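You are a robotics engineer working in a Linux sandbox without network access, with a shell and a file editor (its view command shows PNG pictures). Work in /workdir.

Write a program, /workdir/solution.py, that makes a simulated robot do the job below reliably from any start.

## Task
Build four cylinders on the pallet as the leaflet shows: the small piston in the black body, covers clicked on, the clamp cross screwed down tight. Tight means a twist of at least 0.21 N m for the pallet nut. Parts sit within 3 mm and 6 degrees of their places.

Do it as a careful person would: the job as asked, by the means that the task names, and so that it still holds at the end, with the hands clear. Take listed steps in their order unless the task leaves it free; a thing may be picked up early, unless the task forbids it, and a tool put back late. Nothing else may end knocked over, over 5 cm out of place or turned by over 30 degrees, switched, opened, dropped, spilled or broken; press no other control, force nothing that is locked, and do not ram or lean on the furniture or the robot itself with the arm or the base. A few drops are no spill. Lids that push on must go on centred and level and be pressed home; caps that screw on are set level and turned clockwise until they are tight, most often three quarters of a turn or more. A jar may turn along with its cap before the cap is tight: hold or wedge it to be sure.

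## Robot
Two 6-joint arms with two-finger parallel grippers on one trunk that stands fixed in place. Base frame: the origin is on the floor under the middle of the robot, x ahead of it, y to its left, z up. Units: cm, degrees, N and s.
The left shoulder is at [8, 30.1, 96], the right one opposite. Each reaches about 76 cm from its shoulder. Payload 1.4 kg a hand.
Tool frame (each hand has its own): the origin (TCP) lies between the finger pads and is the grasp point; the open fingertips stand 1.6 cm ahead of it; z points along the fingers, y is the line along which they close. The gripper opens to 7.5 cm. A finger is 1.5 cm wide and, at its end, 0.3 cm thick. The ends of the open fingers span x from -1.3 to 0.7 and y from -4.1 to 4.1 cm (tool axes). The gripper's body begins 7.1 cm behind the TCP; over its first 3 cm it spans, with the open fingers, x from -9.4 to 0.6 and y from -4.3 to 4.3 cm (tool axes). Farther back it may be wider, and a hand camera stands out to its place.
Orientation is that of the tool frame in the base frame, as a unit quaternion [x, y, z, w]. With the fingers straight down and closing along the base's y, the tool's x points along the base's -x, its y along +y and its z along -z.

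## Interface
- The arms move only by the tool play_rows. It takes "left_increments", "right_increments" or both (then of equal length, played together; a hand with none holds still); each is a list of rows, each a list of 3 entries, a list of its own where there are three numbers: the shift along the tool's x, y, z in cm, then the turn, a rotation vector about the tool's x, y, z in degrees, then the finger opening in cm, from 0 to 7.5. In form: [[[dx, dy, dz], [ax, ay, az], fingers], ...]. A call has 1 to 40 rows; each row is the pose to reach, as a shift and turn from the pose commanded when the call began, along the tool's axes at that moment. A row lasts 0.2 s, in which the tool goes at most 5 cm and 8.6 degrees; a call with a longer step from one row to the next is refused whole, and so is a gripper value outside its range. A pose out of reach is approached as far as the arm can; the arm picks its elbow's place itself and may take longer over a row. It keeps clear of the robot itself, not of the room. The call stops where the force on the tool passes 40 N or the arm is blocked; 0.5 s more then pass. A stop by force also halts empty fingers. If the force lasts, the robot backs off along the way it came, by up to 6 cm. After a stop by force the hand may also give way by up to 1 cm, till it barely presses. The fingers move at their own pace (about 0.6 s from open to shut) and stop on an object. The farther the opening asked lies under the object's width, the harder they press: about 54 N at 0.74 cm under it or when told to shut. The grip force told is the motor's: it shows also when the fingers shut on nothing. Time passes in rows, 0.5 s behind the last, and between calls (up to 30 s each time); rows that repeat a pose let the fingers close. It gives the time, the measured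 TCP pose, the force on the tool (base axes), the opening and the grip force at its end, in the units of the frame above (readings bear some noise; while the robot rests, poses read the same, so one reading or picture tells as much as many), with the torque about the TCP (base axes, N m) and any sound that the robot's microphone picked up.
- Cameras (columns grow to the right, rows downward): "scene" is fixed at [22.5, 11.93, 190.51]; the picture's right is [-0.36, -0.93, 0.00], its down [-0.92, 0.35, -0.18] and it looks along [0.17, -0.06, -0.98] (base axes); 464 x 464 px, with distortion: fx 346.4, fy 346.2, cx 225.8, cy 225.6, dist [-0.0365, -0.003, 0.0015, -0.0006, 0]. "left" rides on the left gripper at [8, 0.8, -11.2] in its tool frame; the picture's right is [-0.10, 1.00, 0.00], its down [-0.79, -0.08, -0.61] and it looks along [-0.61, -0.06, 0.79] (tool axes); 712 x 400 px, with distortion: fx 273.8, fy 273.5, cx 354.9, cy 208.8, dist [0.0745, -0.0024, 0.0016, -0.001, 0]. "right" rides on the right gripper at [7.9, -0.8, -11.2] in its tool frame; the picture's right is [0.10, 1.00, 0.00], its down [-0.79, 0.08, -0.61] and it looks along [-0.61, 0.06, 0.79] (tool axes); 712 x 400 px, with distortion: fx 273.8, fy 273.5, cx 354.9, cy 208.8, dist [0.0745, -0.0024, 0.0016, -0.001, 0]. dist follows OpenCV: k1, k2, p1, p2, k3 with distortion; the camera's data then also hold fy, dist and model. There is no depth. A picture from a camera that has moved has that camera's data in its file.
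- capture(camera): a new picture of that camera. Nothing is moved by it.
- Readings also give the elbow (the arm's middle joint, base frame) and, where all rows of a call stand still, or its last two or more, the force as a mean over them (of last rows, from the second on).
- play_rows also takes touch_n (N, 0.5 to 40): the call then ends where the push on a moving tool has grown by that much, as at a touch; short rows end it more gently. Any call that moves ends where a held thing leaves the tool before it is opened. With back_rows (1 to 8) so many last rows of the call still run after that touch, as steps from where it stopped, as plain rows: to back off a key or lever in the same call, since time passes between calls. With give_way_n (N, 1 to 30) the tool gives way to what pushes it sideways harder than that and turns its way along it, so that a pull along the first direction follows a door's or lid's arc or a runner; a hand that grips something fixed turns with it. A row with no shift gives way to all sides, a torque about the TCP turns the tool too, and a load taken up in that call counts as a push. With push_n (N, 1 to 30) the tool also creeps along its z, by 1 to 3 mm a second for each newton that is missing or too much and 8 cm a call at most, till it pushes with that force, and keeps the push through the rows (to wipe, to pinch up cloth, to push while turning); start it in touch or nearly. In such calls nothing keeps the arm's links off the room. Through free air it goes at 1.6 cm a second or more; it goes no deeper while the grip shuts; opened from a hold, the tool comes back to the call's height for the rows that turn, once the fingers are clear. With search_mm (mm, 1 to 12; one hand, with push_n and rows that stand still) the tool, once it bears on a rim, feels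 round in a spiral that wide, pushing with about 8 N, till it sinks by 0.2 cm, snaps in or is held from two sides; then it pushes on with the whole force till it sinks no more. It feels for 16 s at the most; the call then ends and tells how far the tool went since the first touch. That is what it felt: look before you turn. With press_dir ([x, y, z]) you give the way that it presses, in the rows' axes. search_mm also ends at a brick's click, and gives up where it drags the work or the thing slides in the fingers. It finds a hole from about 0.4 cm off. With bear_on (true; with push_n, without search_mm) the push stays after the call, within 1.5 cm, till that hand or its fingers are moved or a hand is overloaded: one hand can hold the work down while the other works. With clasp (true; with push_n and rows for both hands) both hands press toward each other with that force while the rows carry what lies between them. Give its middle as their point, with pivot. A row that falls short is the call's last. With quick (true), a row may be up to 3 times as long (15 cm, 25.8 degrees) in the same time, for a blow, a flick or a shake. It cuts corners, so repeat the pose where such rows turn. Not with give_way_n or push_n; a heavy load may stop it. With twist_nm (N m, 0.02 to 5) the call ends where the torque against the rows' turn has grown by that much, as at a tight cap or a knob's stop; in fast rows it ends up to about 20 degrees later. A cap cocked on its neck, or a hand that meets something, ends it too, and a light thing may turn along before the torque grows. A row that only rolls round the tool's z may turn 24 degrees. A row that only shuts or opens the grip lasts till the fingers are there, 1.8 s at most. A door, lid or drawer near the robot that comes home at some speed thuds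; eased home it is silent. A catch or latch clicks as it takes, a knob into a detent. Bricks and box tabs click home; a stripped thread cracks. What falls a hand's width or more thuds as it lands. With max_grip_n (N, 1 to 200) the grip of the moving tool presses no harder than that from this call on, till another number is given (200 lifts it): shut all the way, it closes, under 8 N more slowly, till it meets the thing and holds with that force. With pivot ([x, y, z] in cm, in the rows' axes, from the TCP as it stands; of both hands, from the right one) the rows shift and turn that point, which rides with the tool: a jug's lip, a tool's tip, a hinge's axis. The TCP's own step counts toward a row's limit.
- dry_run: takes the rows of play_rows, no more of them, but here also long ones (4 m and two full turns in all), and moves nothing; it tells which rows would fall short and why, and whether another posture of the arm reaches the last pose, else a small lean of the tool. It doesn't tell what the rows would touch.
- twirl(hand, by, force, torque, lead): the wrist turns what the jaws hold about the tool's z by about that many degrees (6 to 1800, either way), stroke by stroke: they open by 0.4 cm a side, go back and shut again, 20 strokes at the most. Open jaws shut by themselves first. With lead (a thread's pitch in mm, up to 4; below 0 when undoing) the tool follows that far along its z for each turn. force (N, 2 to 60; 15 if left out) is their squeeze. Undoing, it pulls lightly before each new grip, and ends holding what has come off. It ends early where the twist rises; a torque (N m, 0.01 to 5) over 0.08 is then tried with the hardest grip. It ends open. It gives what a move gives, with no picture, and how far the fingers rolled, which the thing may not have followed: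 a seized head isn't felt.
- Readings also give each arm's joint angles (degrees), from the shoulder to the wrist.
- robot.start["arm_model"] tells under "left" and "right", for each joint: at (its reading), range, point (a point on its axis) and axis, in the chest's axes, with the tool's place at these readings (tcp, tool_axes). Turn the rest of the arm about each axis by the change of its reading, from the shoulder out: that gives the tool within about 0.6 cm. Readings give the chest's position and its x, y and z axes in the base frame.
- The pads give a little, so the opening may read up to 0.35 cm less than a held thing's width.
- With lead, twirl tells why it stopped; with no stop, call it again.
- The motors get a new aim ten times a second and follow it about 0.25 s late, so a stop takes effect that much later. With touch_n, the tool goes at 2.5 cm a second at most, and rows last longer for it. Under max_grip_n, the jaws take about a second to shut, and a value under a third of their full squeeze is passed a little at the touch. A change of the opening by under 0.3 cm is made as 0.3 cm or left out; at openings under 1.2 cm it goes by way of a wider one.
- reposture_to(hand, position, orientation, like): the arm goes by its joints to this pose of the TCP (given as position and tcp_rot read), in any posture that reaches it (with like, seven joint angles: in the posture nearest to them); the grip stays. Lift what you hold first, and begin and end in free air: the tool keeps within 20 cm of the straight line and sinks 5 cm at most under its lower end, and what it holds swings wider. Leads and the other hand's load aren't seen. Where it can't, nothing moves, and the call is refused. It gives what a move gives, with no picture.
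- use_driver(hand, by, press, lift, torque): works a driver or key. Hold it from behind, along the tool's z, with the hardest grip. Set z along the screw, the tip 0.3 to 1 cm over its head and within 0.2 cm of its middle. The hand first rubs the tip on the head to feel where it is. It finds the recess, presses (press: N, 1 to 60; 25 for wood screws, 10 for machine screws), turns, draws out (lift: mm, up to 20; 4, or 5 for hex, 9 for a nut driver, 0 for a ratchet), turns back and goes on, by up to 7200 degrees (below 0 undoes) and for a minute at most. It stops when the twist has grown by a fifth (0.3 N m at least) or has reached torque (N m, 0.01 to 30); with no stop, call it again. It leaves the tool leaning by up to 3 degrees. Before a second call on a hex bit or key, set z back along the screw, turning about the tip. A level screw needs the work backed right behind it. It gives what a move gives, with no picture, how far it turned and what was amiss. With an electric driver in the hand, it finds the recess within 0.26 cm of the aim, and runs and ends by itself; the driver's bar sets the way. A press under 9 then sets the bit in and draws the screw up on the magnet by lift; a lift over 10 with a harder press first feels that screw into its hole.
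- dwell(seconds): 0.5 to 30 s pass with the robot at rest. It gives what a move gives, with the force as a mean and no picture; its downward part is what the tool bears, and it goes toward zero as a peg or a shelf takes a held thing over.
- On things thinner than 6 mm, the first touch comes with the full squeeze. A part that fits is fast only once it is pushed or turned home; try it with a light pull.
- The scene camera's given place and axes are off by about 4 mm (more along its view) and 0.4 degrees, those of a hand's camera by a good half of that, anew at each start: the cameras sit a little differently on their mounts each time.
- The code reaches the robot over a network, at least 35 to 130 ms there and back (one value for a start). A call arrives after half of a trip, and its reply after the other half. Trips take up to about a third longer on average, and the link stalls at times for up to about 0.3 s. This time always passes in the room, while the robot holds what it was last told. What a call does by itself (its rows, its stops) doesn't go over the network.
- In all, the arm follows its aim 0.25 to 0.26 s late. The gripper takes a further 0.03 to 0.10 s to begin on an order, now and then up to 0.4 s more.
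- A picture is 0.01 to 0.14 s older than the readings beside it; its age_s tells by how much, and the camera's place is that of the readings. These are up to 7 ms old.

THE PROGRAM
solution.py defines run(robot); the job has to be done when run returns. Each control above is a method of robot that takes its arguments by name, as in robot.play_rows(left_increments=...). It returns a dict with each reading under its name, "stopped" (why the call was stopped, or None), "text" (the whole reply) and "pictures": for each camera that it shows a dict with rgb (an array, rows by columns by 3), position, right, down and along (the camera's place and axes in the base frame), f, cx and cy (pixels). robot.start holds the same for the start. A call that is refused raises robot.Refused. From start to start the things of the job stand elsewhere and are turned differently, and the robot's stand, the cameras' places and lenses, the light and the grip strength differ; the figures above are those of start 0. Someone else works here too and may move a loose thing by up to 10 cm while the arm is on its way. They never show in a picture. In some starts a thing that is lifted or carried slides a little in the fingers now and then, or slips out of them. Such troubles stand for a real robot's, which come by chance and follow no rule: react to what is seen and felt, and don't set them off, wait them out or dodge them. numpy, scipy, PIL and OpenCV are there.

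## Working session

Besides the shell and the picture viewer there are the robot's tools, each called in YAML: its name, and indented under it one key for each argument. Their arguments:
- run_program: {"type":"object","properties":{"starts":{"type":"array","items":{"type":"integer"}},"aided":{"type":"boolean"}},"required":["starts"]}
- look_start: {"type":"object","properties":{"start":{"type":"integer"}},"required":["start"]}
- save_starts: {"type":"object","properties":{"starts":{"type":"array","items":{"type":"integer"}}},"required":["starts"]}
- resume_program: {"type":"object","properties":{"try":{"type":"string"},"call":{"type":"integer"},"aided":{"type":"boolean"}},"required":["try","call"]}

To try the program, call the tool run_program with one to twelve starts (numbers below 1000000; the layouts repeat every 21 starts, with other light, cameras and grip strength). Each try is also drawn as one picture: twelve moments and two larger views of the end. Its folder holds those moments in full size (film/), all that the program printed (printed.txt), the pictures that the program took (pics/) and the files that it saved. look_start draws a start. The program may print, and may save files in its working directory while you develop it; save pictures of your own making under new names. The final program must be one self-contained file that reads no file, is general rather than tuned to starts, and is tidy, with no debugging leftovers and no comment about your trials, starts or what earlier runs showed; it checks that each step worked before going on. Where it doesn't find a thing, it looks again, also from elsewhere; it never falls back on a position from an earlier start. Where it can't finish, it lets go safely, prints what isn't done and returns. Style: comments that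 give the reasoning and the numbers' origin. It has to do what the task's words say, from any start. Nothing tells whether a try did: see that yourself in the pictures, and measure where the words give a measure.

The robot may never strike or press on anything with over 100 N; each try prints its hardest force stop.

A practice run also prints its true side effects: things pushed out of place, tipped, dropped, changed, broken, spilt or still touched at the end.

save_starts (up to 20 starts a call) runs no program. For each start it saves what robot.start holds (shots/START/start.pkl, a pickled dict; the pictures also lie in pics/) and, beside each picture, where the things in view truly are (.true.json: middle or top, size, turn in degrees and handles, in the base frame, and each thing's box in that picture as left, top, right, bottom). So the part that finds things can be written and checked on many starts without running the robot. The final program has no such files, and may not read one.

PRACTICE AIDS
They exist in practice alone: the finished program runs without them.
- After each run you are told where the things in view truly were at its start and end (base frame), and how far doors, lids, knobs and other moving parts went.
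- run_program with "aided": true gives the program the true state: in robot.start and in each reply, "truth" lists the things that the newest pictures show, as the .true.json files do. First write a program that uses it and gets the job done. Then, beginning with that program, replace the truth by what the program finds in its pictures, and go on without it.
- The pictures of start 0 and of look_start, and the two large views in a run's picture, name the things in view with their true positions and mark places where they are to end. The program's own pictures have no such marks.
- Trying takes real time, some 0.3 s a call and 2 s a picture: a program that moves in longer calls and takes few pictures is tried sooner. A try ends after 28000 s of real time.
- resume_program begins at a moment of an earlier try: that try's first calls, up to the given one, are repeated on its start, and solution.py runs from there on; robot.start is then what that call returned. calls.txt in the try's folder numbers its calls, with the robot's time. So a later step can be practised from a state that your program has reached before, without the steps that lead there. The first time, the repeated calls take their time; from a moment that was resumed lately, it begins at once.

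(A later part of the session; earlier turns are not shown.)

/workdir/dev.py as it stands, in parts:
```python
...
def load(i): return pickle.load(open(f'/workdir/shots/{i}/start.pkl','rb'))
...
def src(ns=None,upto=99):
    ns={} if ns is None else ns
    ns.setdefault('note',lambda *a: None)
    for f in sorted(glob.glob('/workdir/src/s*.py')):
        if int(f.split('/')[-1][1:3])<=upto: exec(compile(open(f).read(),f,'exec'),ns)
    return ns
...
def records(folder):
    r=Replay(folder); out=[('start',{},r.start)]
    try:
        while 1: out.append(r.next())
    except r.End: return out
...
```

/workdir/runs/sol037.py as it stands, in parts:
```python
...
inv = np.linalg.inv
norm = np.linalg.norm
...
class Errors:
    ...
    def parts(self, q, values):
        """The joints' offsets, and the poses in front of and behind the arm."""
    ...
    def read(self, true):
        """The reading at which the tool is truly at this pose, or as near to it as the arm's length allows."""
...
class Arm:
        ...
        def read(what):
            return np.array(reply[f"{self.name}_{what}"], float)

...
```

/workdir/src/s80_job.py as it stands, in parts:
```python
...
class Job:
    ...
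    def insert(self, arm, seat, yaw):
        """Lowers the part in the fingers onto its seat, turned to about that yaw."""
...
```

View /workdir/tmp/a.png

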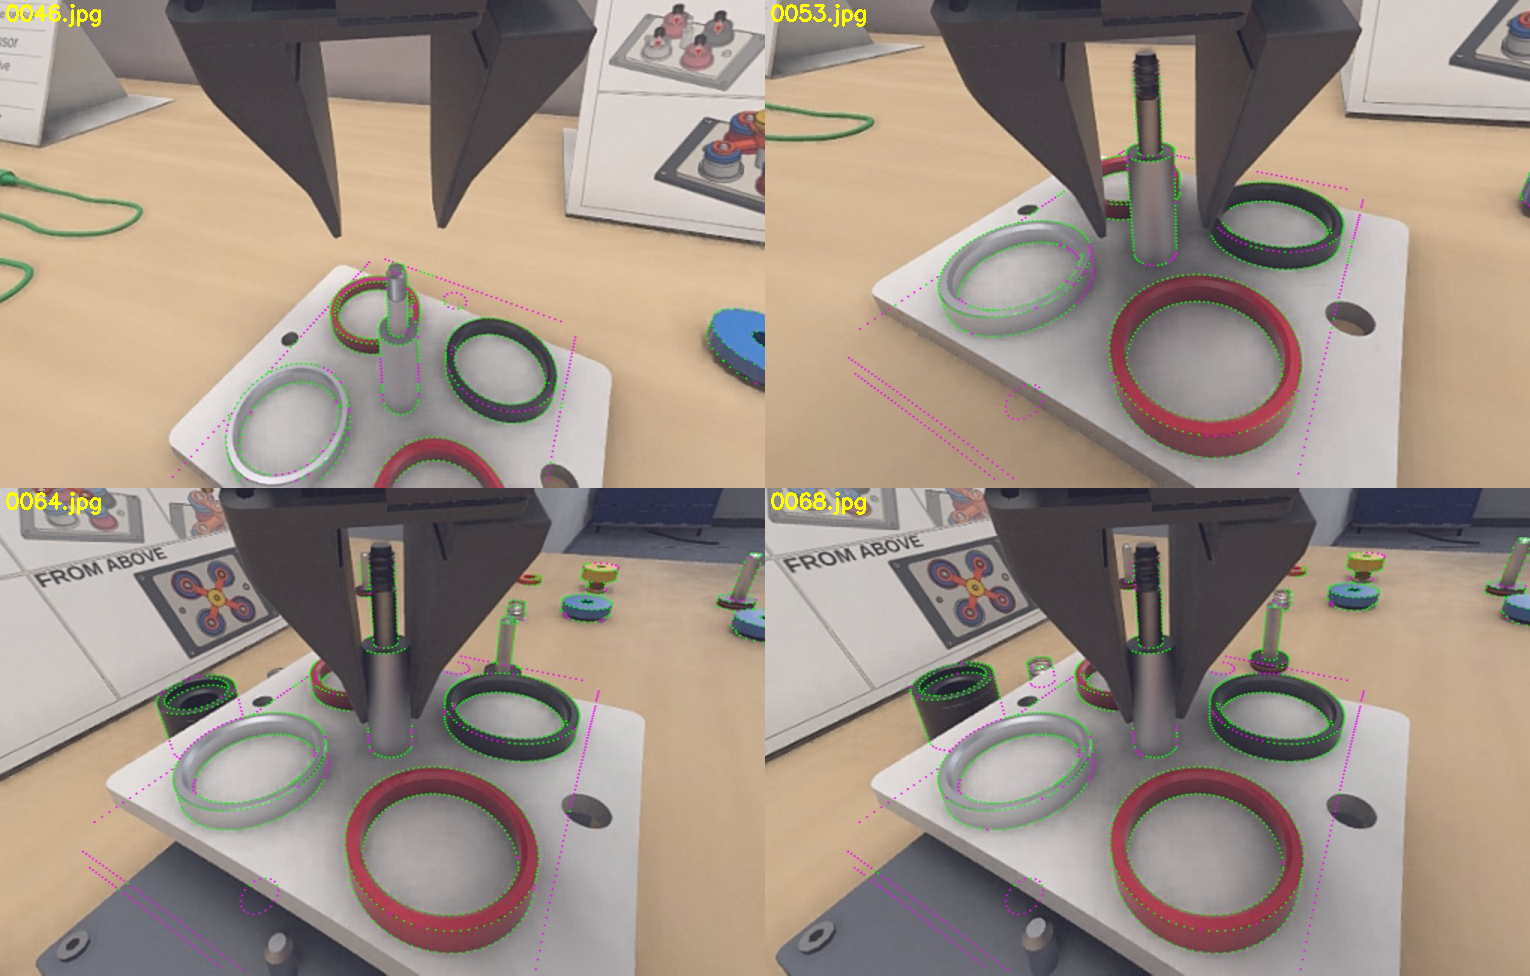

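```bash
cd /workdir && awk -F'[][ ]' '$2>=574 && $2<=612' runs/037_start2144/log.txt | sed -E 's/ +/ /g' | grep -v "drift\|looked for" | sed -E 's/(look shift .{40}).*/\1/' | cut -c1-300; grep -n "class Replay" -A22 dev.py
```

```text
[576 555] r 2 rows [59.6 -0.02 84.56] lag [-0.09 -0.15 -0.59] F [-6.4 -4. -0.4] T [ 0.03 -0.06 0.06] w 2.51 
[579 556] r 2 rows [59.76 0.05 84.8 ] lag [-0.24 -0.22 -0.85] F [-6.3 -3.6 0.8] T [ 0.03 -0.09 -0.02] w 2.51 
[581 556] look shift [0. 0. 0.] [-0. 0. -0.] basepl:0.06/74 l
[582 558] r 2 rows [59.76 0.05 84.8 ] lag [-0.24 -0.22 -0.85] F [-6.3 -2.9 -0.6] T [ 0.03 0. -0.01] w 2.51 
[584 558] look shift [0. 0. 0.] [-0. 0. -0.] basepl:0.05/74 l
[585 559] r 2 rows [59.77 0.05 84.8 ] lag [-0.25 -0.22 -0.85] F [-6.4 -3.5 0.6] T [ 0.05 -0.06 0.03] w 2.51 
[587 559] look shift [-1.09 -0.47 -0.15] [ 0.15 -0.09 0.22] b
[588 561] r 5 rows [59.1 -0.3 82.66] lag [0. 0. 0.] F [2.9 1.4 0. ] T [-0.01 -0.05 0.02] w 2.51 ['stops so far: 1, the hardest at 40 N', 'stopped in row 5 (right hand): the force on the tool passed its limit at 40 N (the readings are from after the stop); the commanded pose is now the measured one']
[589 562] r 1 rows [59.04 -0.44 82.91] lag [ 0.11 0.14 -0.66] F [-8. -4.8 -0.7] T [-0.04 -0.08 0. ] w 2.51 ['stops so far: 1, the hardest at 40 N']
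[590 563] r 3 rows [58.23 -0.88 81.41] lag [ 0.95 0.68 -0.2 ] F [-26.3 -14.6 0.8] T [-0.04 0.01 0.02] w 2.51 ['stops so far: 1, the hardest at 40 N']
[591 564] r 16 rows [57.94 -0.9 81.24] lag [0. 0. 0.] F [-2.1 -1.6 -0.7] T [-0.04 -0.02 0.01] w 2.51 ['stops so far: 2, the hardest at 40 N', 'stopped in row 2 (right hand): the force on the tool passed its limit at 40 N (the readings are from after the stop); the commanded pose is now the measured 
[592 567] r 9 rows [58.61 -0.52 81.05] lag [-3.26 -2.15 -6.96] F [-8. -3.4 13.5] T [-0.09 0.14 0.01] w 2.51 ['stops so far: 2, the hardest at 40 N']
[592 567] pressed 12 [-0.88 -0.37 -0.44]
[593 568] r 4 rows [58.33 -0.56 80.46] lag [-4.43 -3.02 -8.52] F [-16.7 -9. 15. ] T [ 0.02 0.06 -0.03] w 2.51 ['stops so far: 2, the hardest at 40 N']
[593 568] pressed 16 [-1.17 -0.4 -1.03]
[594 569] r 4 rows [58.18 -0.82 79.92] lag [-5.79 -3.67 -9.99] F [-0.7 -0.7 17.6] T [-0.04 0.09 -0.08] w 2.51 ['stops so far: 2, the hardest at 40 N']
[594 569] pressed 20 [-1.32 -0.67 -1.57]
[595 571] r 4 rows [58.33 -0.66 80.23] lag [ -7.54 -4.82 -12.27] F [ 0.1 -0.5 23.2] T [-0.06 0.13 -0.01] w 2.51 ['stops so far: 2, the hardest at 40 N']
[595 571] pressed 24 [-1.17 -0.51 -1.26]
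[596 572] r 3 rows [58.72 -0.4 81.78] lag [0. 0. 0.] F [-6.6 -3.7 2.6] T [ 0.04 -0.1 -0.03] w 2.51 ['stops so far: 3, the hardest at 40 N', 'stopped in row 3 (right hand): the arm was blocked (hand on something outside); the commanded pose is now the measured one']
[597 574] r 4 rows [57.11 -1.38 82.58] lag [1.11 0.68 2.44] F [-11. -6.5 -1.5] T [-0.01 0.05 -0.01] w 2.51 ['stops so far: 3, the hardest at 40 N']
[599 574] look shift [-0.29 -0.22 -0.19] [-0.04 0. -0.07] bas
[599 574] stands cover [0.12 0.05 0.28] lean 0.5
[599 574] PRESS cover right tilt 35
[600 577] r 8 rows [59.97 0.22 85.08] lag [-0.54 -0.42 -0.98] F [2.8 2. 0.9] T [ 0. 0.02 -0.04] w 2.51 ['stops so far: 3, the hardest at 40 N']
[603 578] r 2 rows [59.91 0.2 85.03] lag [-0.49 -0.41 -0.92] F [1.8 0.1 1. ] T [0.02 0.01 0.01] w 2.51 ['stops so far: 3, the hardest at 40 N']
[606 579] r 2 rows [59.9 0.19 85. ] lag [-0.47 -0.4 -0.89] F [2.1 1.2 1. ] T [ 0.03 0. -0.02] w 2.51 ['stops so far: 3, the hardest at 40 N']
[608 579] look shift [0.18 0.07 0.18] [ 0.04 -0.04 0.01] base
[609 581] r 5 rows [59.16 -0.36 81.85] lag [-0.29 -0.27 0.25] F [2.7 2. 0.7] T [ 0. 0. -0.04] w 2.51 ['stops so far: 3, the hardest at 40 N']
[610 582] r 2 rows [59.62 -0.05 83.23] lag [-0.5 -0.42 -0.55] F [-4.1 -1.8 0.7] T [ 0.01 -0.07 -0.01] w 2.51 ['stops so far: 3, the hardest at 40 N']
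[611 584] r 3 rows [59.33 -0.3 81.74] lag [-0.44 -0.33 -0.3 ] F [1. 1. 0.] T [0.02 0.02 0.01] w 2.51 ['stops so far: 3, the hardest at 40 N']
[612 587] r 16 rows [59.19 -0.37 81.43] lag [-1.44 -0.84 -2.17] F [-2.4 -0.5 2.9] T [-0.01 0.01 -0.02] w 2.51 ['stops so far: 3, the hardest at 40 N']
68:class Replay:
69-    replay=True
70-    class Refused(Exception): pass
71-    class End(BaseException): pass
72-    def __init__(s,folder,upto=10**9):
73-        s.f=open(folder+'/rec.pkl','rb'); s.n=0; s.t=0; s.upto=upto; s.start=s.next()[2]
74-    def next(s):
75-        try: name,kw,rep=pickle.load(s.f)
76-        except EOFError: raise s.End()
77-        for p in rep.get('pictures',{}).values(): p['rgb']=cv2.imdecode(p['rgb'],1)
78-        return name,kw,rep
79-    def __getattr__(s,name):
80-        def call(**kw):
81-            s.n+=1
82-            if s.n>s.upto: raise s.End()
83-            n,k,rep=s.next()
84-            if n!=name: print('replay diverges at',s.n,name,n); raise s.End()
85-            if 'refused' in rep: raise s.Refused(rep['refused'])
86-            s.t=rep.get('t',s.t); return rep
87-        return call
88-def records(folder):
89-    r=Replay(folder); out=[('start',{},r.start)]
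90-    try:
```

```bash
cd /workdir && awk -F'[][ ]' '$2>=556 && $2<=587' runs/037_start2144/log.txt | sed -E 's/ +/ /g' | grep -v "looked for" | sed -E 's/(look shift .{75}).*/\1/' | cut -c1-170; python - <<'E'
import cv2,numpy as np,glob,os
F=[f for f in sorted(glob.glob('/workdir/runs/037_start2144/look/*.jpg')) if 566<=int(os.path.basename(f)[:4])<=599]
ims=[]
for f in F[-6:]:
    im=cv2.imread(f); im=cv2.resize(im[200:800,300:1120],None,fx=.6,fy=.6,interpolation=cv2.INTER_AREA)
    cv2.putText(im,os.path.basename(f),(5,20),0,0.7,(0,255,255),2); ims.append(im)
while len(ims)<6: ims.append(ims[-1]*0)
cv2.imwrite('/workdir/tmp/a.png',np.vstack([np.hstack(ims[i:i+3]) for i in (0,3)]))
E
```

```text
[556 536] r 18 rows [59.06 -0.56 84.03] lag [0.28 0.35 1.03] F [-3.9 -2.9 -1.1] T [-0.01 0.02 -0.01] w 3.82 
[558 536] drift 0.9344422817230225
[558 536] hold share 0.93/75 surprise 0.4 loose [-0. 0.03 -0.01 0.26 0.19 -0.02] used [-0. 0.02 -0.01 0.15 0.11 -0. ]
[558 536] look shift [ 0.02 -0.14 -0.03] [0.07 0.01 0.02] *cover:0.93/75 basepl:0.98/82 largep:0
[559 538] r 2 rows [59.88 0.13 85.62] lag [-0.22 0.05 -0.14] F [-7.8 -4.3 -0.7] T [ 0.1 -0.03 0. ] w 3.82 
[560 539] r 4 rows [59.07 -0.17 83.19] lag [0.08 0. 0.71] F [6.8 3. 0.2] T [-0.02 0.02 0.02] w 3.82 
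[562 539] drift 0.5668277740478516
[562 539] hold share 0.98/66 surprise 0.3 loose [ 0.01 0.02 -0.02 0.37 0.01 0.01] used [ 0.01 0.01 -0.02 0.26 0.02 -0. ]
[562 539] look shift [-0.01 -0.06 -0.04] [-0.02 0.03 -0. ] *cover:0.98/66 basepl:0.98/80 largep:
[563 540] r 2 rows [59.37 -0.3 83.68] lag [0.06 0.09 0.7 ] F [ 1.3 1.4 -1. ] T [-0.01 0.03 -0.03] w 3.82 
[564 541] r 1 rows [59.41 -0.17 83.58] lag [0.01 0.02 0.46] F [ 1.3 0.9 -1.2] T [-0.02 0. -0.02] w 3.82 
[564 541] m4 [0.06 0.04 0.25]
[565 542] r 3 rows [59.4 -0.25 82.58] lag [-0.01 0.09 0.43] F [-0.4 0.1 0.2] T [-0.03 0.02 0.02] w 3.82 
[565 542] down to 4.4 [ 0.04 -0.04 0.07]
[566 544] r 4 rows [59.48 -0.09 81.81] lag [-0.08 -0.07 -0.19] F [0.4 0.1 0.4] T [0. 0.04 0.05] w 3.82 
[566 544] down to 3.0300000000000002 [0.12 0.12 0.67]
[566 544] wiggle 0.6724747321123346
[567 548] r 16 rows [59.1 -0.38 81.13] lag [-0.91 -0.45 -0.89] F [-3. -1.8 0.1] T [ 0.04 -0.05 0.02] w 3.82 
[568 549] r 6 rows [59.47 -0.25 81.2 ] lag [-0.08 0.09 0.44] F [-6.2 -4.1 0.1] T [ 0.04 -0.03 0. ] w 3.82 
[568 549] down to 3.0300000000000002 [ 0.11 -0.04 0.06]
[569 550] r 1 rows [59.51 -0.14 81.27] lag [-0.11 -0.02 0.36] F [1.1 0.8 0. ] T [ 0.02 -0.03 -0.01] w 5.02 
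[570 552] r 5 rows [59.72 0.01 85.2 ] lag [-0.16 -0.1 0.1 ] F [-1.9 -0.8 -0.3] T [ 0.06 -0.06 -0.02] w 5.02 
[572 552] drift 0.256733775138855
[572 552] look shift [0.01 0.02 0.08] [ 0.02 -0.01 0.01] basepl:0.96/68 largep:1.00/11 cover:0.9
[572 552] stands cover [ 0.04 -0.03 0.07] lean 0.2
[572 552] PRESS cover right tilt 30
[573 554] r 3 rows [59.96 0.18 84.81] lag [-0.44 -0.35 -0.89] F [-3.2 -2. -1.1] T [ 0.02 -0.06 0.04] w 2.51 
[575 554] drift 1.897216558456421
[576 555] r 2 rows [59.6 -0.02 84.56] lag [-0.09 -0.15 -0.59] F [-6.4 -4. -0.4] T [ 0.03 -0.06 0.06] w 2.51 
[578 555] drift 8.999465942382812
[579 556] r 2 rows [59.76 0.05 84.8 ] lag [-0.24 -0.22 -0.85] F [-6.3 -3.6 0.8] T [ 0.03 -0.09 -0.02] w 2.51 
[581 556] drift 0.14962691068649292
[581 556] look shift [0. 0. 0.] [-0. 0. -0.] basepl:0.06/74 largep:0.20/21 cover:0.18/76 blackb:
[582 558] r 2 rows [59.76 0.05 84.8 ] lag [-0.24 -0.22 -0.85] F [-6.3 -2.9 -0.6] T [ 0.03 0. -0.01] w 2.51 
[584 558] drift 0.7513553500175476
[584 558] look shift [0. 0. 0.] [-0. 0. -0.] basepl:0.05/74 largep:0.25/16 cover:0.18/76 blackb:
[585 559] r 2 rows [59.77 0.05 84.8 ] lag [-0.25 -0.22 -0.85] F [-6.4 -3.5 0.6] T [ 0.05 -0.06 0.03] w 2.51 
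[587 559] drift 0.21516025066375732
[587 559] look shift [-1.09 -0.47 -0.15] [ 0.15 -0.09 0.22] basepl:0.96/83 largep:0.93/24 cover:
```

View /workdir/tmp/a.png

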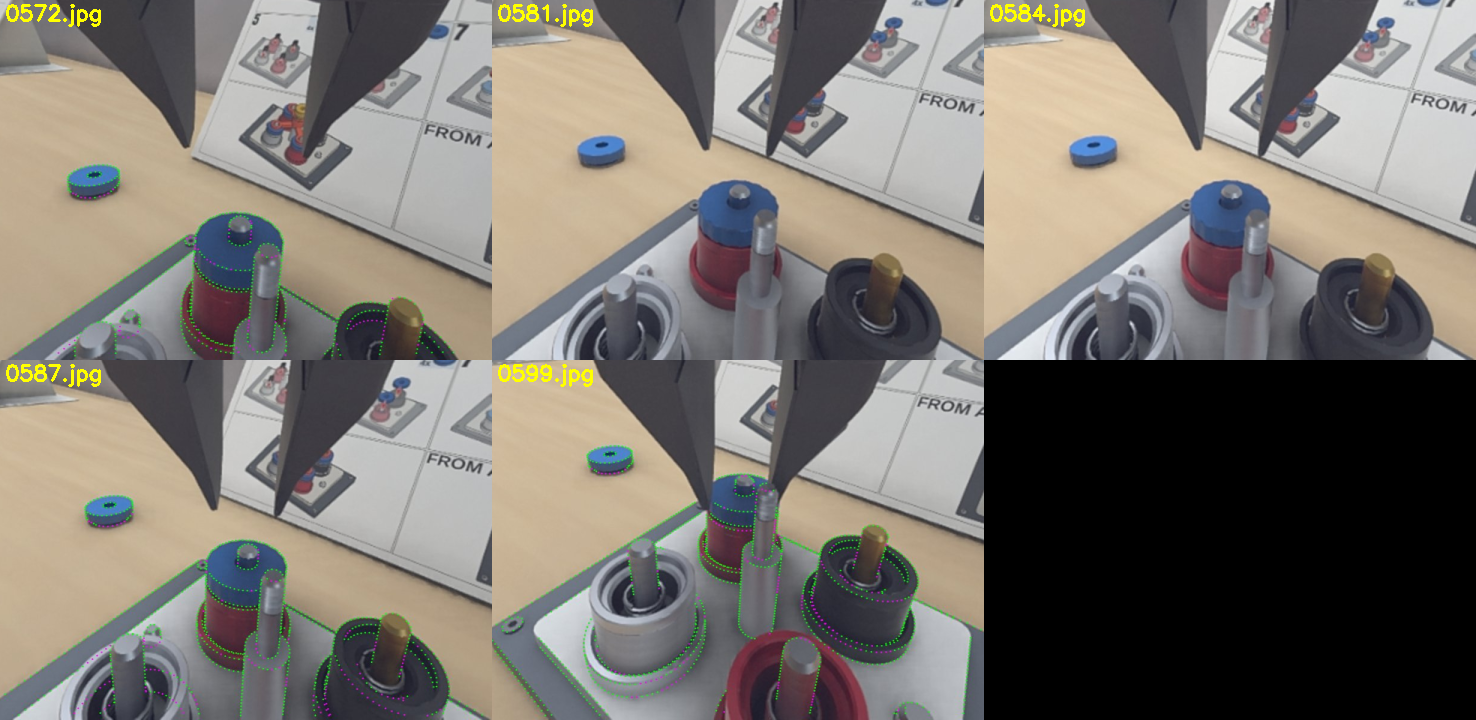

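```bash
cd /workdir && python - <<'E'
import sys; sys.path.insert(0,'/workdir')
from dev import *
np.set_printoptions(suppress=True,precision=1,linewidth=200)
G=src({'note':lambda *a:None})
R=records('runs/037_start2144')
for n in list(range(565,613)):
    name,kw,rep=R[n]
    if name!='play_rows': continue
    at=G['pose'](rep['right_position'],Rot.from_quat(rep['right_tcp_rot']).as_matrix())
    q,st=G['joints_for'](-1,at)
    print(n,np.array(rep['right_joint angles']),'ik',q,'%.2f'%st,np.array(rep['right_contact_force']))
E
cat src/s50_kin.py | sed -n 1,106p
```

```text
565 [29.8 58.9  0.  54.6 25.7 88.3  3.1] ik [29.8 58.9 54.7 25.7 88.3  3.1] 48.37 [-0.4  0.1  0.2]
566 [29.8 59.4  0.  55.7 23.7 88.3  3.1] ik [29.9 59.4 55.6 23.8 88.3  3.2] 48.22 [0.4 0.1 0.4]
567 [29.9 59.9  0.  55.7 24.6 88.7  3.2] ik [29.9 59.9 55.8 24.6 88.7  3.2] 48.19 [-3.  -1.8  0.1]
568 [29.8 59.8  0.  56.3 23.  88.6  3.2] ik [29.8 59.8 56.4 22.9 88.5  3.2] 48.09 [-6.2 -4.1  0.1]
569 [29.9 59.8  0.  56.3 22.8 88.8  3.2] ik [29.9 59.8 56.3 22.8 88.7  3.2] 48.12 [1.1 0.8 0. ]
570 [29.9 57.6  0.  51.7 28.7 88.7  3.1] ik [29.9 57.5 51.9 28.6 88.7  3.1] 48.80 [-1.9 -0.8 -0.3]
573 [29.6 68.1  0.  30.3 44.9 87.9  2.9] ik [29.6 68.2 30.2 45.  87.9  2.9] 51.09 [-3.2 -2.  -1.1]
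576 [29.6 68.3  0.  30.2 45.9 87.9  2.9] ik [29.6 68.3 30.2 46.  87.8  2.9] 51.10 [-6.4 -4.  -0.4]
579 [29.6 68.3  0.  29.8 45.9 87.9  2.9] ik [29.6 68.3 29.7 45.9 88.   2.9] 51.13 [-6.3 -3.6  0.8]
582 [29.6 68.3  0.  29.7 45.9 87.9  2.9] ik [29.6 68.3 29.7 45.9 88.   2.9] 51.13 [-6.3 -2.9 -0.6]
585 [29.6 68.3  0.  29.7 45.9 87.9  2.9] ik [29.6 68.4 29.6 46.  88.   2.9] 51.13 [-6.4 -3.5  0.6]
588 [29.6 70.4  0.  30.  43.9 87.9  2.9] ik [29.6 70.2 30.4 43.6 87.9  2.9] 51.08 [2.9 1.4 0. ]
589 [29.4 71.5  0.  27.2 46.3 87.7  2.9] ik [29.4 71.7 26.8 46.6 87.7  2.9] 51.29 [-8.  -4.8 -0.7]
590 [29.5 70.9  0.  31.1 45.1 87.8  2.9] ik [29.4 70.9 31.1 45.1 87.7  3. ] 51.03 [-26.3 -14.6   0.8]
591 [29.6 71.   0.  31.1 45.7 87.8  2.9] ik [29.6 70.9 31.5 45.5 87.8  2.9] 51.01 [-2.1 -1.6 -0.7]
592 [29.6 72.9  0.  28.1 45.7 87.9  3.1] ik [29.6 72.8 28.2 45.7 88.   3.1] 51.21 [-8.  -3.4 13.5]
593 [29.8 73.5  0.  28.1 46.1 88.1  3.1] ik [29.8 73.4 28.2 46.  88.1  3. ] 51.21 [-16.7  -9.   15. ]
594 [29.6 74.4  0.  27.2 47.2 88.   3. ] ik [29.6 74.4 27.3 47.1 88.   3. ] 51.27 [-0.7 -0.7 17.6]
595 [29.7 74.3  0.  26.9 47.1 88.   2.9] ik [29.7 74.4 26.5 47.2 88.   2.8] 51.30 [ 0.1 -0.5 23.2]
596 [29.7 71.8  0.  28.9 45.1 87.9  3. ] ik [29.7 71.5 29.4 44.8 88.   3.1] 51.15 [-6.6 -3.7  2.6]
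597 [29.6 70.1  0.  29.6 50.4 87.9  2.9] ik [29.6 70.4 28.8 50.8 87.9  3. ] 51.18 [-11.   -6.5  -1.5]
600 [29.6 60.1  0.  47.  31.  87.9  3.1] ik [29.6 60.1 46.9 31.1 87.9  3. ] 49.48 [2.8 2.  0.9]
603 [29.6 60.1  0.  47.1 31.1 87.9  3.1] ik [29.7 60.2 46.9 31.3 88.   3.1] 49.49 [1.8 0.1 1. ]
606 [29.6 60.1  0.  47.1 31.1 87.9  3.1] ik [29.7 60.1 47.1 31.1 88.   3.1] 49.46 [2.1 1.2 1. ]
609 [29.6 59.3  0.  55.7 24.7 87.9  3.1] ik [29.6 59.4 55.4 25.  87.9  3. ] 48.26 [2.7 2.  0.7]
610 [29.5 59.4  0.  52.7 26.8 87.7  3.2] ik [29.5 59.4 52.6 26.8 87.7  3.2] 48.69 [-4.1 -1.8  0.7]
611 [29.5 60.5  0.  53.3 26.3 87.7  3.1] ik [29.5 60.6 53.2 26.5 87.6  3.1] 48.61 [1. 1. 0.]
612 [29.5 61.1  0.  52.6 27.2 87.4  2.9] ik [29.5 61.1 52.6 27.2 87.5  2.9] 48.69 [-2.4 -0.5  2.9]
# ---------------------------------------------------------------- the arms' geometry
# Lengths are those of robot.start["arm_model"].  side is +1 for the left arm and -1 for the right one.

UPPER_ARM, FOREARM, FOREARM_BEND, WRIST_LINK = 26.4, 25.225, 13.76, 7.4
SHOULDER_OUT = 2.0
WRIST_TO_TCP = np.array([4.4, 0.0, 16.63])
# The joints' ranges, less a degree.
JOINT_LOW, JOINT_HIGH = np.array([-100, -80, 3, -87, 3, -117]), np.array([100, 100, 170, 87, 177, 117])


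def root_of(side):
    return np.array([6.0, 30.0 * side, 96.0])


def orient(yaw, tilt):
    """Tool axes with the fingers closing on a level line, tipped up from straight down by tilt, toward yaw."""
    return turn([0, 0, yaw]) @ turn([0, -tilt, 0]) @ np.diag([-1.0, 1.0, -1.0])


def joint_frames(side, q):
    """The frame behind each joint; the joints turn about their z, y, y, y, x and z."""
    links = (pose(root_of(side), turn([0, 0, -side * q[0]])),
             pose((SHOULDER_OUT, 0, 0), turn([0, q[1], 0])),
             pose((0, 0, UPPER_ARM), turn([0, q[2] - FOREARM_BEND, 0])),
             pose((0, 0, FOREARM), turn([0, q[3] + FOREARM_BEND, 0])),
             pose((0, 0, WRIST_LINK), turn([-side * (q[4] - 90), 0, 0])),
             pose((0, 0, 0), turn([0, 0, -side * q[5]])))
    return list(itertools.accumulate(links, np.matmul))


def tool_for(side, q):
    return joint_frames(side, q)[-1] @ pose(WRIST_TO_TCP)


def joints_for(side, at):
    """Joint angles for tool poses, and how far from the shoulder they put the wrist (cm).  Toward a pose out of reach
    the elbow stays 4 degrees short of straight."""
    x, z = at[..., :3, 0], at[..., :3, 2]
    w = at[..., :3, 3] - at[..., :3, :3] @ WRIST_TO_TCP - root_of(side)
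    ahead = unit(w * [1, 1, 0])
    across = np.cross(UP, ahead)
    pitch = np.arctan2((z * ahead).sum(-1), -z[..., 2])
    r = norm(w[..., :2], axis=-1) - SHOULDER_OUT - WRIST_LINK * np.sin(pitch)
    h = w[..., 2] + WRIST_LINK * np.cos(pitch)
    stretch = np.hypot(r, h)
    bend = np.arccos(np.clip((stretch ** 2 - UPPER_ARM ** 2 - FOREARM ** 2) / (2 * UPPER_ARM * FOREARM), -1, 0.9976))
    shoulder = np.arctan2(r, h) - np.arctan2(FOREARM * np.sin(bend), UPPER_ARM + FOREARM * np.cos(bend))
    unrolled = -(ahead * np.cos(pitch)[..., None] + UP * np.sin(pitch)[..., None])
    roll = np.arctan2((x * np.cross(z, unrolled)).sum(-1), (x * unrolled).sum(-1))
    q = np.degrees([-side * np.arctan2(w[..., 1], w[..., 0]), shoulder, bend, np.pi - pitch - shoulder - bend,
                    side * np.arcsin(np.clip((z * across).sum(-1), -1, 1)), -side * roll])
    return np.moveaxis(q, 0, -1) + [0, 0, FOREARM_BEND, -FOREARM_BEND, 90, 0], stretch


def within_ranges(side, at):
    """The pose, or one near it that the arm can take."""
    q, stretch = joints_for(side, at)
    if stretch < 51.59 and (JOINT_LOW <= q).all() and (q <= JOINT_HIGH).all():
        return at
    return tool_for(side, q.clip(JOINT_LOW, JOINT_HIGH))


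class Errors:
    """Why a hand isn't where it is read: offsets of the joints, the arm's root and the tool, and sag under weight.

    The last six numbers take up what is left over in one posture; they fade as the arm leaves it.
    """

    # Their standard deviations, in degrees and cm.  Together they make the 2 to 6 degrees and the few millimetres
    # by which the tool is said to be off.
    SPREAD = np.r_[[1.5, 1.5, 1.5, 3.5, 3.5, 3.5],  # the joints' offsets
                   [0.6] * 3, [0.6] * 3,  # the root's shift and turn
                   [0.25] * 3, [0.4] * 3,  # the tool's shift and turn
                   [0.6] * 3,  # the sag of the shoulder, the elbow and the wrist
                   [0.07] * 3, [0.12] * 3]  # the shift and turn that are left over
    LOCAL = slice(21, 27)

    def __init__(self, side):
        self.side, self.values, self.posture = side, np.zeros(len(self.SPREAD)), np.zeros(6)

    def fading(self, q):
        return np.exp(-norm(q - self.posture) / 25.0)

    def parts(self, q, values):
        """The joints' offsets, and the poses in front of and behind the arm."""
        frames = joint_frames(self.side, q)
        # The shoulder, the elbow and the wrist sag by the level distance to the hand; 40 cm gives the stated number.
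        levers = [(frames[5][:3, 3] + 8 * frames[5][:3, 2] - f[:3, 3]) @ frames[0][:3, 0] / 40 for f in frames[1:4]]
        root = pose(root_of(self.side))
        return (values[:6] + np.r_[0, values[18:21] * levers, 0, 0], root @ step_pose(values[6:12]) @ inv(root),
                step_pose(values[12:18] + values[self.LOCAL] * self.fading(q)))

    def true(self, read, values=None):
        q = joints_for(self.side, read)[0]
        offsets, front, back = self.parts(q, self.values if values is None else values)
        return front @ tool_for(self.side, q + offsets) @ inv(tool_for(self.side, q)) @ read @ back

    def read(self, true):
        """The reading at which the tool is truly at this pose, or as near to it as the arm's length allows."""
        q = joints_for(self.side, true)[0]
        for _ in range(3):
            offsets, front, back = self.parts(q, self.values)
            q = joints_for(self.side, inv(front) @ true @ inv(back))[0] - offsets
        return tool_for(self.side, q)
```

```bash
cd /workdir && cat > tmp/st1.py <<'E'
import sys,glob,re,pickle; sys.path.insert(0,'/workdir')
from dev import *
np.set_printoptions(suppress=True,precision=2,linewidth=200)
rows=[]; P=[]
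for d in sorted(glob.glob('runs/03[0-7]_*')+glob.glob('runs/02[5-9]_*')):
    try: f=open(d+'/rec.pkl','rb'); L=open(d+'/log.txt').read().split('\n')
    except: continue
    R=[]
    while True:
        try: name,kw,rep=pickle.load(f)
        except Exception: break
        rep.pop('pictures',None); R.append((name,kw,rep))
    for l in L:
        m=re.match(r'\[(\d+) \d+\] +look shift \[(.*?)\] \[(.*?)\]',l)
        if m:
            n=int(m.group(1))
            if n<45 or n>=len(R) or R[n][0]!='capture': continue
            h=R[n][1]['camera']; k=n
            while h+'_joint angles' not in R[k][2]: k-=1
            q=R[k][2][h+'_joint angles']; s=np.array(m.group(2).split(),float)
            p=np.array(R[k][2][h+'_position'][:2])-(6,30 if h=='left' else -30); p/=np.linalg.norm(p)
            rows.append((q[3],s[:2]@p,s[2],np.linalg.norm(s)))
            if np.linalg.norm(s)>0.55: print(d,n,h,q,s)
        m=re.search(r' pressed (\d+) \[(.*)\]',l)
        if m: P.append([float(m.group(1))]+[float(x) for x in m.group(2).split()])
rows=np.array(rows)
for lo,hi in ((0,22),(22,28),(28,34),(34,42),(42,55),(55,200)):
    a=rows[(rows[:,0]>=lo)&(rows[:,0]<hi)]
    if len(a): print(lo,hi,len(a),'radial',np.percentile(a[:,1],[0,5,50,95,100]),'z',np.percentile(a[:,2],[0,50,100]))
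P=np.array(P); print(len(P),'xy',np.percentile(np.hypot(P[:,1],P[:,2]),[50,90,97,99,100]),'z',np.percentile(P[:,3],[0,1,3,10,50,100]))
E
python tmp/st1.py; grep -h " PRESS cover" runs/03[0-7]_*/log.txt | awk '{print $NF}' | sort -n | uniq -c | tr '\n' ' '
```

```text
runs/027_start86 389 right [29.6, 68.2, 0.0, 31.8, 46.0, 87.8, 3.2] [-0.72 -0.36 -0.18]
runs/037_start2144 587 right [29.6, 68.3, 0.0, 29.7, 45.9, 87.9, 2.9] [-1.09 -0.47 -0.15]
0 22 3 radial [0.   0.01 0.06 0.12 0.13] z [-0.11  0.    0.04]
22 28 2 radial [-0.01 -0.01 -0.   -0.    0.  ] z [-0.01 -0.01  0.  ]
28 34 63 radial [-1.18 -0.32 -0.02  0.03  0.12] z [-0.24  0.    0.14]
34 42 201 radial [-0.49 -0.14 -0.    0.05  0.19] z [-0.19  0.01  0.19]
42 55 1653 radial [-0.2  -0.05  0.    0.04  0.19] z [-0.19  0.    0.18]
55 200 6296 radial [-0.4  -0.04 -0.    0.04  0.17] z [-0.17  0.    0.29]
560 xy [0.16 0.32 0.42 0.55 1.48] z [-1.57 -0.96 -0.83 -0.65 -0.38  0.01]
     88 15      37 20      15 25       5 30       4 35 
```

```bash
cd /workdir && sed -i 's/if np.linalg.norm(s)>0.55: print(d,n,h,q,s)/if q[3]<42 and s[:2]@p<-0.2: print(d[5:],n,h[0],q,s,R[k][2][h+"_position"])/' tmp/st1.py && python tmp/st1.py | head -24 | cut -c1-150; grep -h -B1 -A7 "PRESS cover right tilt 30" runs/0[23]*/log.txt | grep "look shift" | cut -c1-80
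```

```text
027_start82 303 r [8.4, 60.3, 0.0, 33.0, 71.4, 88.6, -1.6] [-0.26 -0.06 -0.11] [57.27, -22.12, 89.38]
027_start86 389 r [29.6, 68.2, 0.0, 31.8, 46.0, 87.8, 3.2] [-0.72 -0.36 -0.18] [58.99, 1.12, 85.06]
027_start86 433 r [23.7, 63.7, 0.0, 38.7, 47.6, 89.3, 6.8] [-0.31 -0.26 -0.1 ] [59.84, -5.58, 85.3]
027_start86 444 r [23.9, 66.3, 0.0, 33.6, 51.4, 89.7, 6.9] [-0.36 -0.   -0.1 ] [59.71, -5.57, 85.06]
027_start90 592 l [13.2, 61.7, 0.0, 30.0, 67.1, 89.4, -0.7] [-0.21  0.01 -0.02] [59.05, 17.44, 89.81]
037_start2144 587 r [29.6, 68.3, 0.0, 29.7, 45.9, 87.9, 2.9] [-1.09 -0.47 -0.15] [59.66, 1.48, 86.26]
037_start2144 599 r [29.6, 70.1, 0.0, 29.6, 50.4, 87.9, 2.9] [-0.29 -0.22 -0.19] [57.93, 0.44, 83.84]
037_start2144 663 r [24.0, 64.4, 0.0, 37.5, 47.9, 89.5, 6.7] [-0.41 -0.29 -0.15] [59.93, -5.34, 85.22]
037_start2144 701 r [33.4, 65.5, 0.0, 34.8, 54.8, 89.0, 6.5] [-0.24 -0.06 -0.11] [53.43, 2.2, 84.8]
0 22 3 radial [0.   0.01 0.06 0.12 0.13] z [-0.11  0.    0.04]
22 28 2 radial [-0.01 -0.01 -0.   -0.    0.  ] z [-0.01 -0.01  0.  ]
28 34 63 radial [-1.18 -0.32 -0.02  0.03  0.12] z [-0.24  0.    0.14]
34 42 201 radial [-0.49 -0.14 -0.    0.05  0.19] z [-0.19  0.01  0.19]
42 55 1653 radial [-0.2  -0.05  0.    0.04  0.19] z [-0.19  0.    0.18]
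55 200 6296 radial [-0.4  -0.04 -0.    0.04  0.17] z [-0.17  0.    0.29]
560 xy [0.16 0.32 0.42 0.55 1.48] z [-1.57 -0.96 -0.83 -0.65 -0.38  0.01]
[609 682]     look shift [ 0.03 -0.1   0.01] [ 0.02 -0.   -0.01] basepl:1.00/90 
[497 529]     look shift [-0.12 -0.18 -0.  ] [ 0.08  0.02 -0.07] basepl:1.00/88 
[106 556]     look shift [ 0.02 -0.11  0.01] [ 0.09  0.03 -0.04] basepl:0.99/95 
[420 536]     look shift [ 0.05 -0.11  0.02] [-0.05 -0.   -0.04] basepl:1.00/87 
[383 457]     look shift [0. 0. 0.] [-0. -0. -0.] basepl:0.21/75 cover:0.10/74 l
[389 460]     look shift [-0.72 -0.36 -0.18] [0.05 0.13 0.04] basepl:0.97/102 co
[581 556]     look shift [0. 0. 0.] [-0.  0. -0.] basepl:0.06/74 largep:0.20/21 
```

```bash
cd /workdir && python - <<'E'
import pickle,glob,numpy as np,os
np.set_printoptions(suppress=True,precision=1,linewidth=200)
for d in ['037_start2144','027_start86','036_start2165','036_start2164','037_start2143']:
    F=sorted(glob.glob(f'runs/{d}/state/*.pkl'),key=lambda f:int(os.path.basename(f)[:-4]))
    for f in (F[0],F[len(F)//2+3],F[-1]):
        S=pickle.load(open(f,'rb')); v=S['arms'][1]['values']; print(d,os.path.basename(f),v[:6],v[6:12],v[12:18],v[18:21])
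E
grep -l "PRESS cover right tilt 30" runs/0[23]*/log.txt
```

```text
037_start2144 40.pkl [-0.5 -0.1  0.1  4.4  1.2 -3.5] [ 1.   0.8 -0.8 -0.2 -0.9 -0.1] [-0.1  0.1 -0.2 -0.1 -0.  -0.1] [0.5 0.4 0.5]
037_start2144 500.pkl [-0.6 -0.2  0.5  4.2  1.4 -3.6] [ 1.1  0.8 -0.8 -0.2 -1.  -0.1] [-0.1  0.2 -0.2 -0.2  0.  -0.1] [0.5 0.4 0.8]
037_start2144 783.pkl [-0.6  0.1  0.3  4.4  1.2 -3.7] [ 1.   0.8 -0.6 -0.2 -1.1 -0.1] [-0.   0.1 -0.1 -0.1  0.   0.1] [0.5 0.1 0.9]
027_start86 43.pkl [-0.4 -0.1  0.1  4.5  1.2 -3.5] [ 1.   0.7 -0.8 -0.4 -1.  -0.1] [-0.1  0.1 -0.2 -0.1 -0.  -0.1] [0.4 0.5 0.5]
027_start86 337.pkl [-0.5 -0.3  0.7  4.3  1.2 -3.5] [ 1.1  0.7 -0.8 -0.2 -1.1 -0. ] [-0.1  0.1 -0.2 -0.1 -0.  -0.1] [0.5 0.3 0.7]
027_start86 570.pkl [-0.5 -0.   0.1  4.7  1.1 -3.4] [ 1.   0.7 -0.9 -0.2 -1.1 -0. ] [ 0.  -0.  -0.3  0.1  0.  -0.2] [ 0.7 -0.3  0.9]
036_start2165 40.pkl [-0.8 -0.1  0.   4.5  1.3 -3.6] [ 0.9  1.1 -0.8 -0.3 -0.9 -0.1] [-0.1  0.1 -0.2 -0.1 -0.1 -0.1] [0.5 0.4 0.5]
036_start2165 271.pkl [-0.8 -0.7  1.   4.1  1.3 -3.6] [ 0.9  1.1 -0.8 -0.1 -1.  -0.1] [-0.2  0.1 -0.2 -0.1  0.1 -0. ] [0.7 0.1 0.7]
036_start2165 399.pkl [-0.7 -0.6  1.   4.2  1.2 -3.7] [ 0.9  1.  -0.8 -0.2 -1.  -0.1] [-0.1  0.1 -0.1 -0.   0.1  0. ] [ 0.7 -0.2  0.5]
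036_start2164 65.pkl [-1.2  0.7 -0.3  1.5 -1.7 -1.4] [ 0.3  0.4 -0.4 -0.1 -1.1 -0.2] [ 0.  -0.  -0.2 -0.   0.  -0. ] [0.3 0.2 0.3]
036_start2164 400.pkl [-1.3  0.5  0.4  1.1 -1.8 -1.4] [ 0.4  0.4 -0.2 -0.  -1.4 -0.2] [-0.   0.1 -0.  -0.   0.1 -0.1] [0.6 0.  0.6]
036_start2164 588.pkl [-1.2  0.5  0.4  1.1 -1.8 -1.4] [ 0.4  0.4 -0.2 -0.  -1.4 -0.2] [-0.   0.  -0.1  0.   0.1 -0.1] [ 0.6 -0.1  0.6]
037_start2143 74.pkl [-1.3  1.  -0.5  1.7 -1.8 -1.4] [ 0.6  0.7 -0.4 -0.1 -1.2 -0.2] [ 0.   0.  -0.2  0.   0.  -0. ] [0.3 0.2 0.3]
037_start2143 466.pkl [-1.2  0.5  0.4  1.  -1.8 -1.3] [ 0.6  0.6 -0.2 -0.  -1.5 -0.2] [-0.1 -0.  -0.  -0.1  0.2 -0. ] [0.6 0.2 0.8]
037_start2143 652.pkl [-1.2  0.6  0.4  1.  -1.8 -1.4] [ 0.7  0.6 -0.2 -0.  -1.5 -0.2] [-0.   0.  -0.  -0.   0.2 -0. ] [0.5 0.1 0.8]
runs/020_start51/log.txt
runs/020_start52/log.txt
runs/021_start51/log.txt
runs/023_start72/log.txt
runs/027_start86/log.txt
runs/037_start2144/log.txt
```

```bash
cd /workdir && cat > tmp/st2.py <<'E'
import sys,glob,re,pickle,os; sys.path.insert(0,'/workdir')
from dev import *
np.set_printoptions(suppress=True,precision=2,linewidth=200)
G=src({'note':lambda *a:None})
rows=[]
for d in sorted(glob.glob('runs/03[0-7]_*')+glob.glob('runs/02[3-9]_*')):
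    try: f=open(d+'/rec.pkl','rb'); L=open(d+'/log.txt').read().split('\n')
    except: continue
    ST={int(os.path.basename(x)[:-4]):pickle.load(open(x,'rb'))['arms'] for x in glob.glob(d+'/state/*.pkl')}
    if not ST: continue
    R=[]
    while True:
        try: name,kw,rep=pickle.load(f)
        except Exception: break
        rep.pop('pictures',None); R.append((name,kw,rep))
    prev=None
    for l in L:
        m=re.match(r'\[(\d+) \d+\] +look shift \[(.*?)\] \[(.*?)\](.*)',l)
        if not m: continue
        n=int(m.group(1))
        if n<=min(ST) or n>=len(R) or R[n][0]!='capture': continue
        b=re.search(r'basepl:([\d.]+)/(\d+)',m.group(4))
        if not b or float(b.group(1))<0.8 or int(b.group(2))<30: continue
        h=R[n][1]['camera']; k=n; side=1 if h=='left' else -1
        while h+'_joint angles' not in R[k][2]: k-=1
        rep=R[k][2]; at=G['pose'](rep[h+'_position'],Rot.from_quat(rep[h+'_tcp_rot']).as_matrix())
        E=G['Errors'](side); E.values=ST[max(s for s in ST if s<n)][h=='right']['values'].copy(); E.values[21:]=0
        if len(E.values)!=27: continue
        true=E.true(at); s=np.array(m.group(2).split(),float)
        p=at[:2,3]-(6,30*side); p/=np.linalg.norm(p)
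        off,front,back=E.parts(G['joints_for'](side,at)[0],E.values)
        rows.append((G['joints_for'](side,at)[1],G['joints_for'](side,np.linalg.inv(front)@true@np.linalg.inv(back))[1],G['joints_for'](side,true)[1],s[:2]@p,int(d.split('start')[1])%21,side,n))
rows=np.array(rows); np.save('tmp/st2.npy',rows)
for c,name in ((0,'read'),(1,'model'),(2,'nominal')):
    print(name)
    for lo,hi in ((48,49.5),(49.5,50),(50,50.5),(50.5,51),(51,51.3),(51.3,51.6),(51.6,52),(52,55)):
        a=rows[(rows[:,c]>=lo)&(rows[:,c]<hi)]
        if len(a): print('  ',lo,hi,len(a),np.percentile(a[:,3],[0,25,50,75,100]))
print(rows[np.argsort(-rows[:,2])[:14]])
E
python tmp/st2.py
```

```text
read
   48 49.5 1680 [-0.39 -0.01 -0.    0.01  0.19]
   49.5 50 193 [-0.17 -0.02 -0.    0.01  0.08]
   50 50.5 178 [-0.39 -0.03 -0.    0.01  0.1 ]
   50.5 51 110 [-0.8  -0.06 -0.02  0.01  0.09]
   51 51.3 46 [-1.18 -0.12 -0.03  0.01  0.16]
model
   48 49.5 1666 [-0.39 -0.01 -0.    0.01  0.19]
   49.5 50 187 [-0.17 -0.02 -0.    0.01  0.08]
   50 50.5 183 [-0.49 -0.03 -0.    0.01  0.1 ]
   50.5 51 108 [-0.8  -0.06 -0.02  0.01  0.09]
   51 51.3 45 [-1.18 -0.14 -0.03  0.    0.16]
nominal
   48 49.5 1706 [-0.15 -0.01 -0.    0.01  0.11]
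   49.5 50 248 [-0.11 -0.02 -0.    0.01  0.09]
   50 50.5 201 [-0.17 -0.02 -0.    0.01  0.07]
   50.5 51 156 [-0.2  -0.03 -0.    0.01  0.19]
   51 51.3 86 [-0.53 -0.05 -0.02  0.01  0.05]
   51.3 51.6 47 [-0.39 -0.05 -0.01  0.    0.1 ]
   51.6 52 12 [-0.49 -0.24 -0.18 -0.    0.01]
   52 55 7 [-1.18 -0.6  -0.36 -0.07 -0.05]
[[ 49.79  49.9   53.14  -0.05  10.     1.   122.  ]
 [ 49.16  49.28  52.49  -0.05  10.     1.   129.  ]
 [ 51.18  51.13  52.36  -0.36   2.    -1.   599.  ]
 [ 48.96  49.09  52.34  -0.39  10.     1.   119.  ]
 [ 51.13  51.08  52.28  -1.18   2.    -1.   587.  ]
 [ 50.98  50.91  52.09  -0.8    2.    -1.   389.  ]
 [ 50.96  50.89  52.06  -0.09   2.    -1.   397.  ]
 [ 50.86  50.84  51.85  -0.33   2.    -1.   444.  ]
 [ 50.76  50.73  51.84  -0.23   2.    -1.   701.  ]
 [ 50.68  50.71  51.82  -0.16  12.     1.   431.  ]
 [ 50.76  50.78  51.79   0.01  12.     1.   401.  ]
 [ 50.95  50.95  51.79  -0.    11.     1.   645.  ]
 [ 50.91  50.94  51.77  -0.27  19.    -1.   303.  ]
 [ 50.64  50.58  51.74  -0.08   2.    -1.   673.  ]]
```

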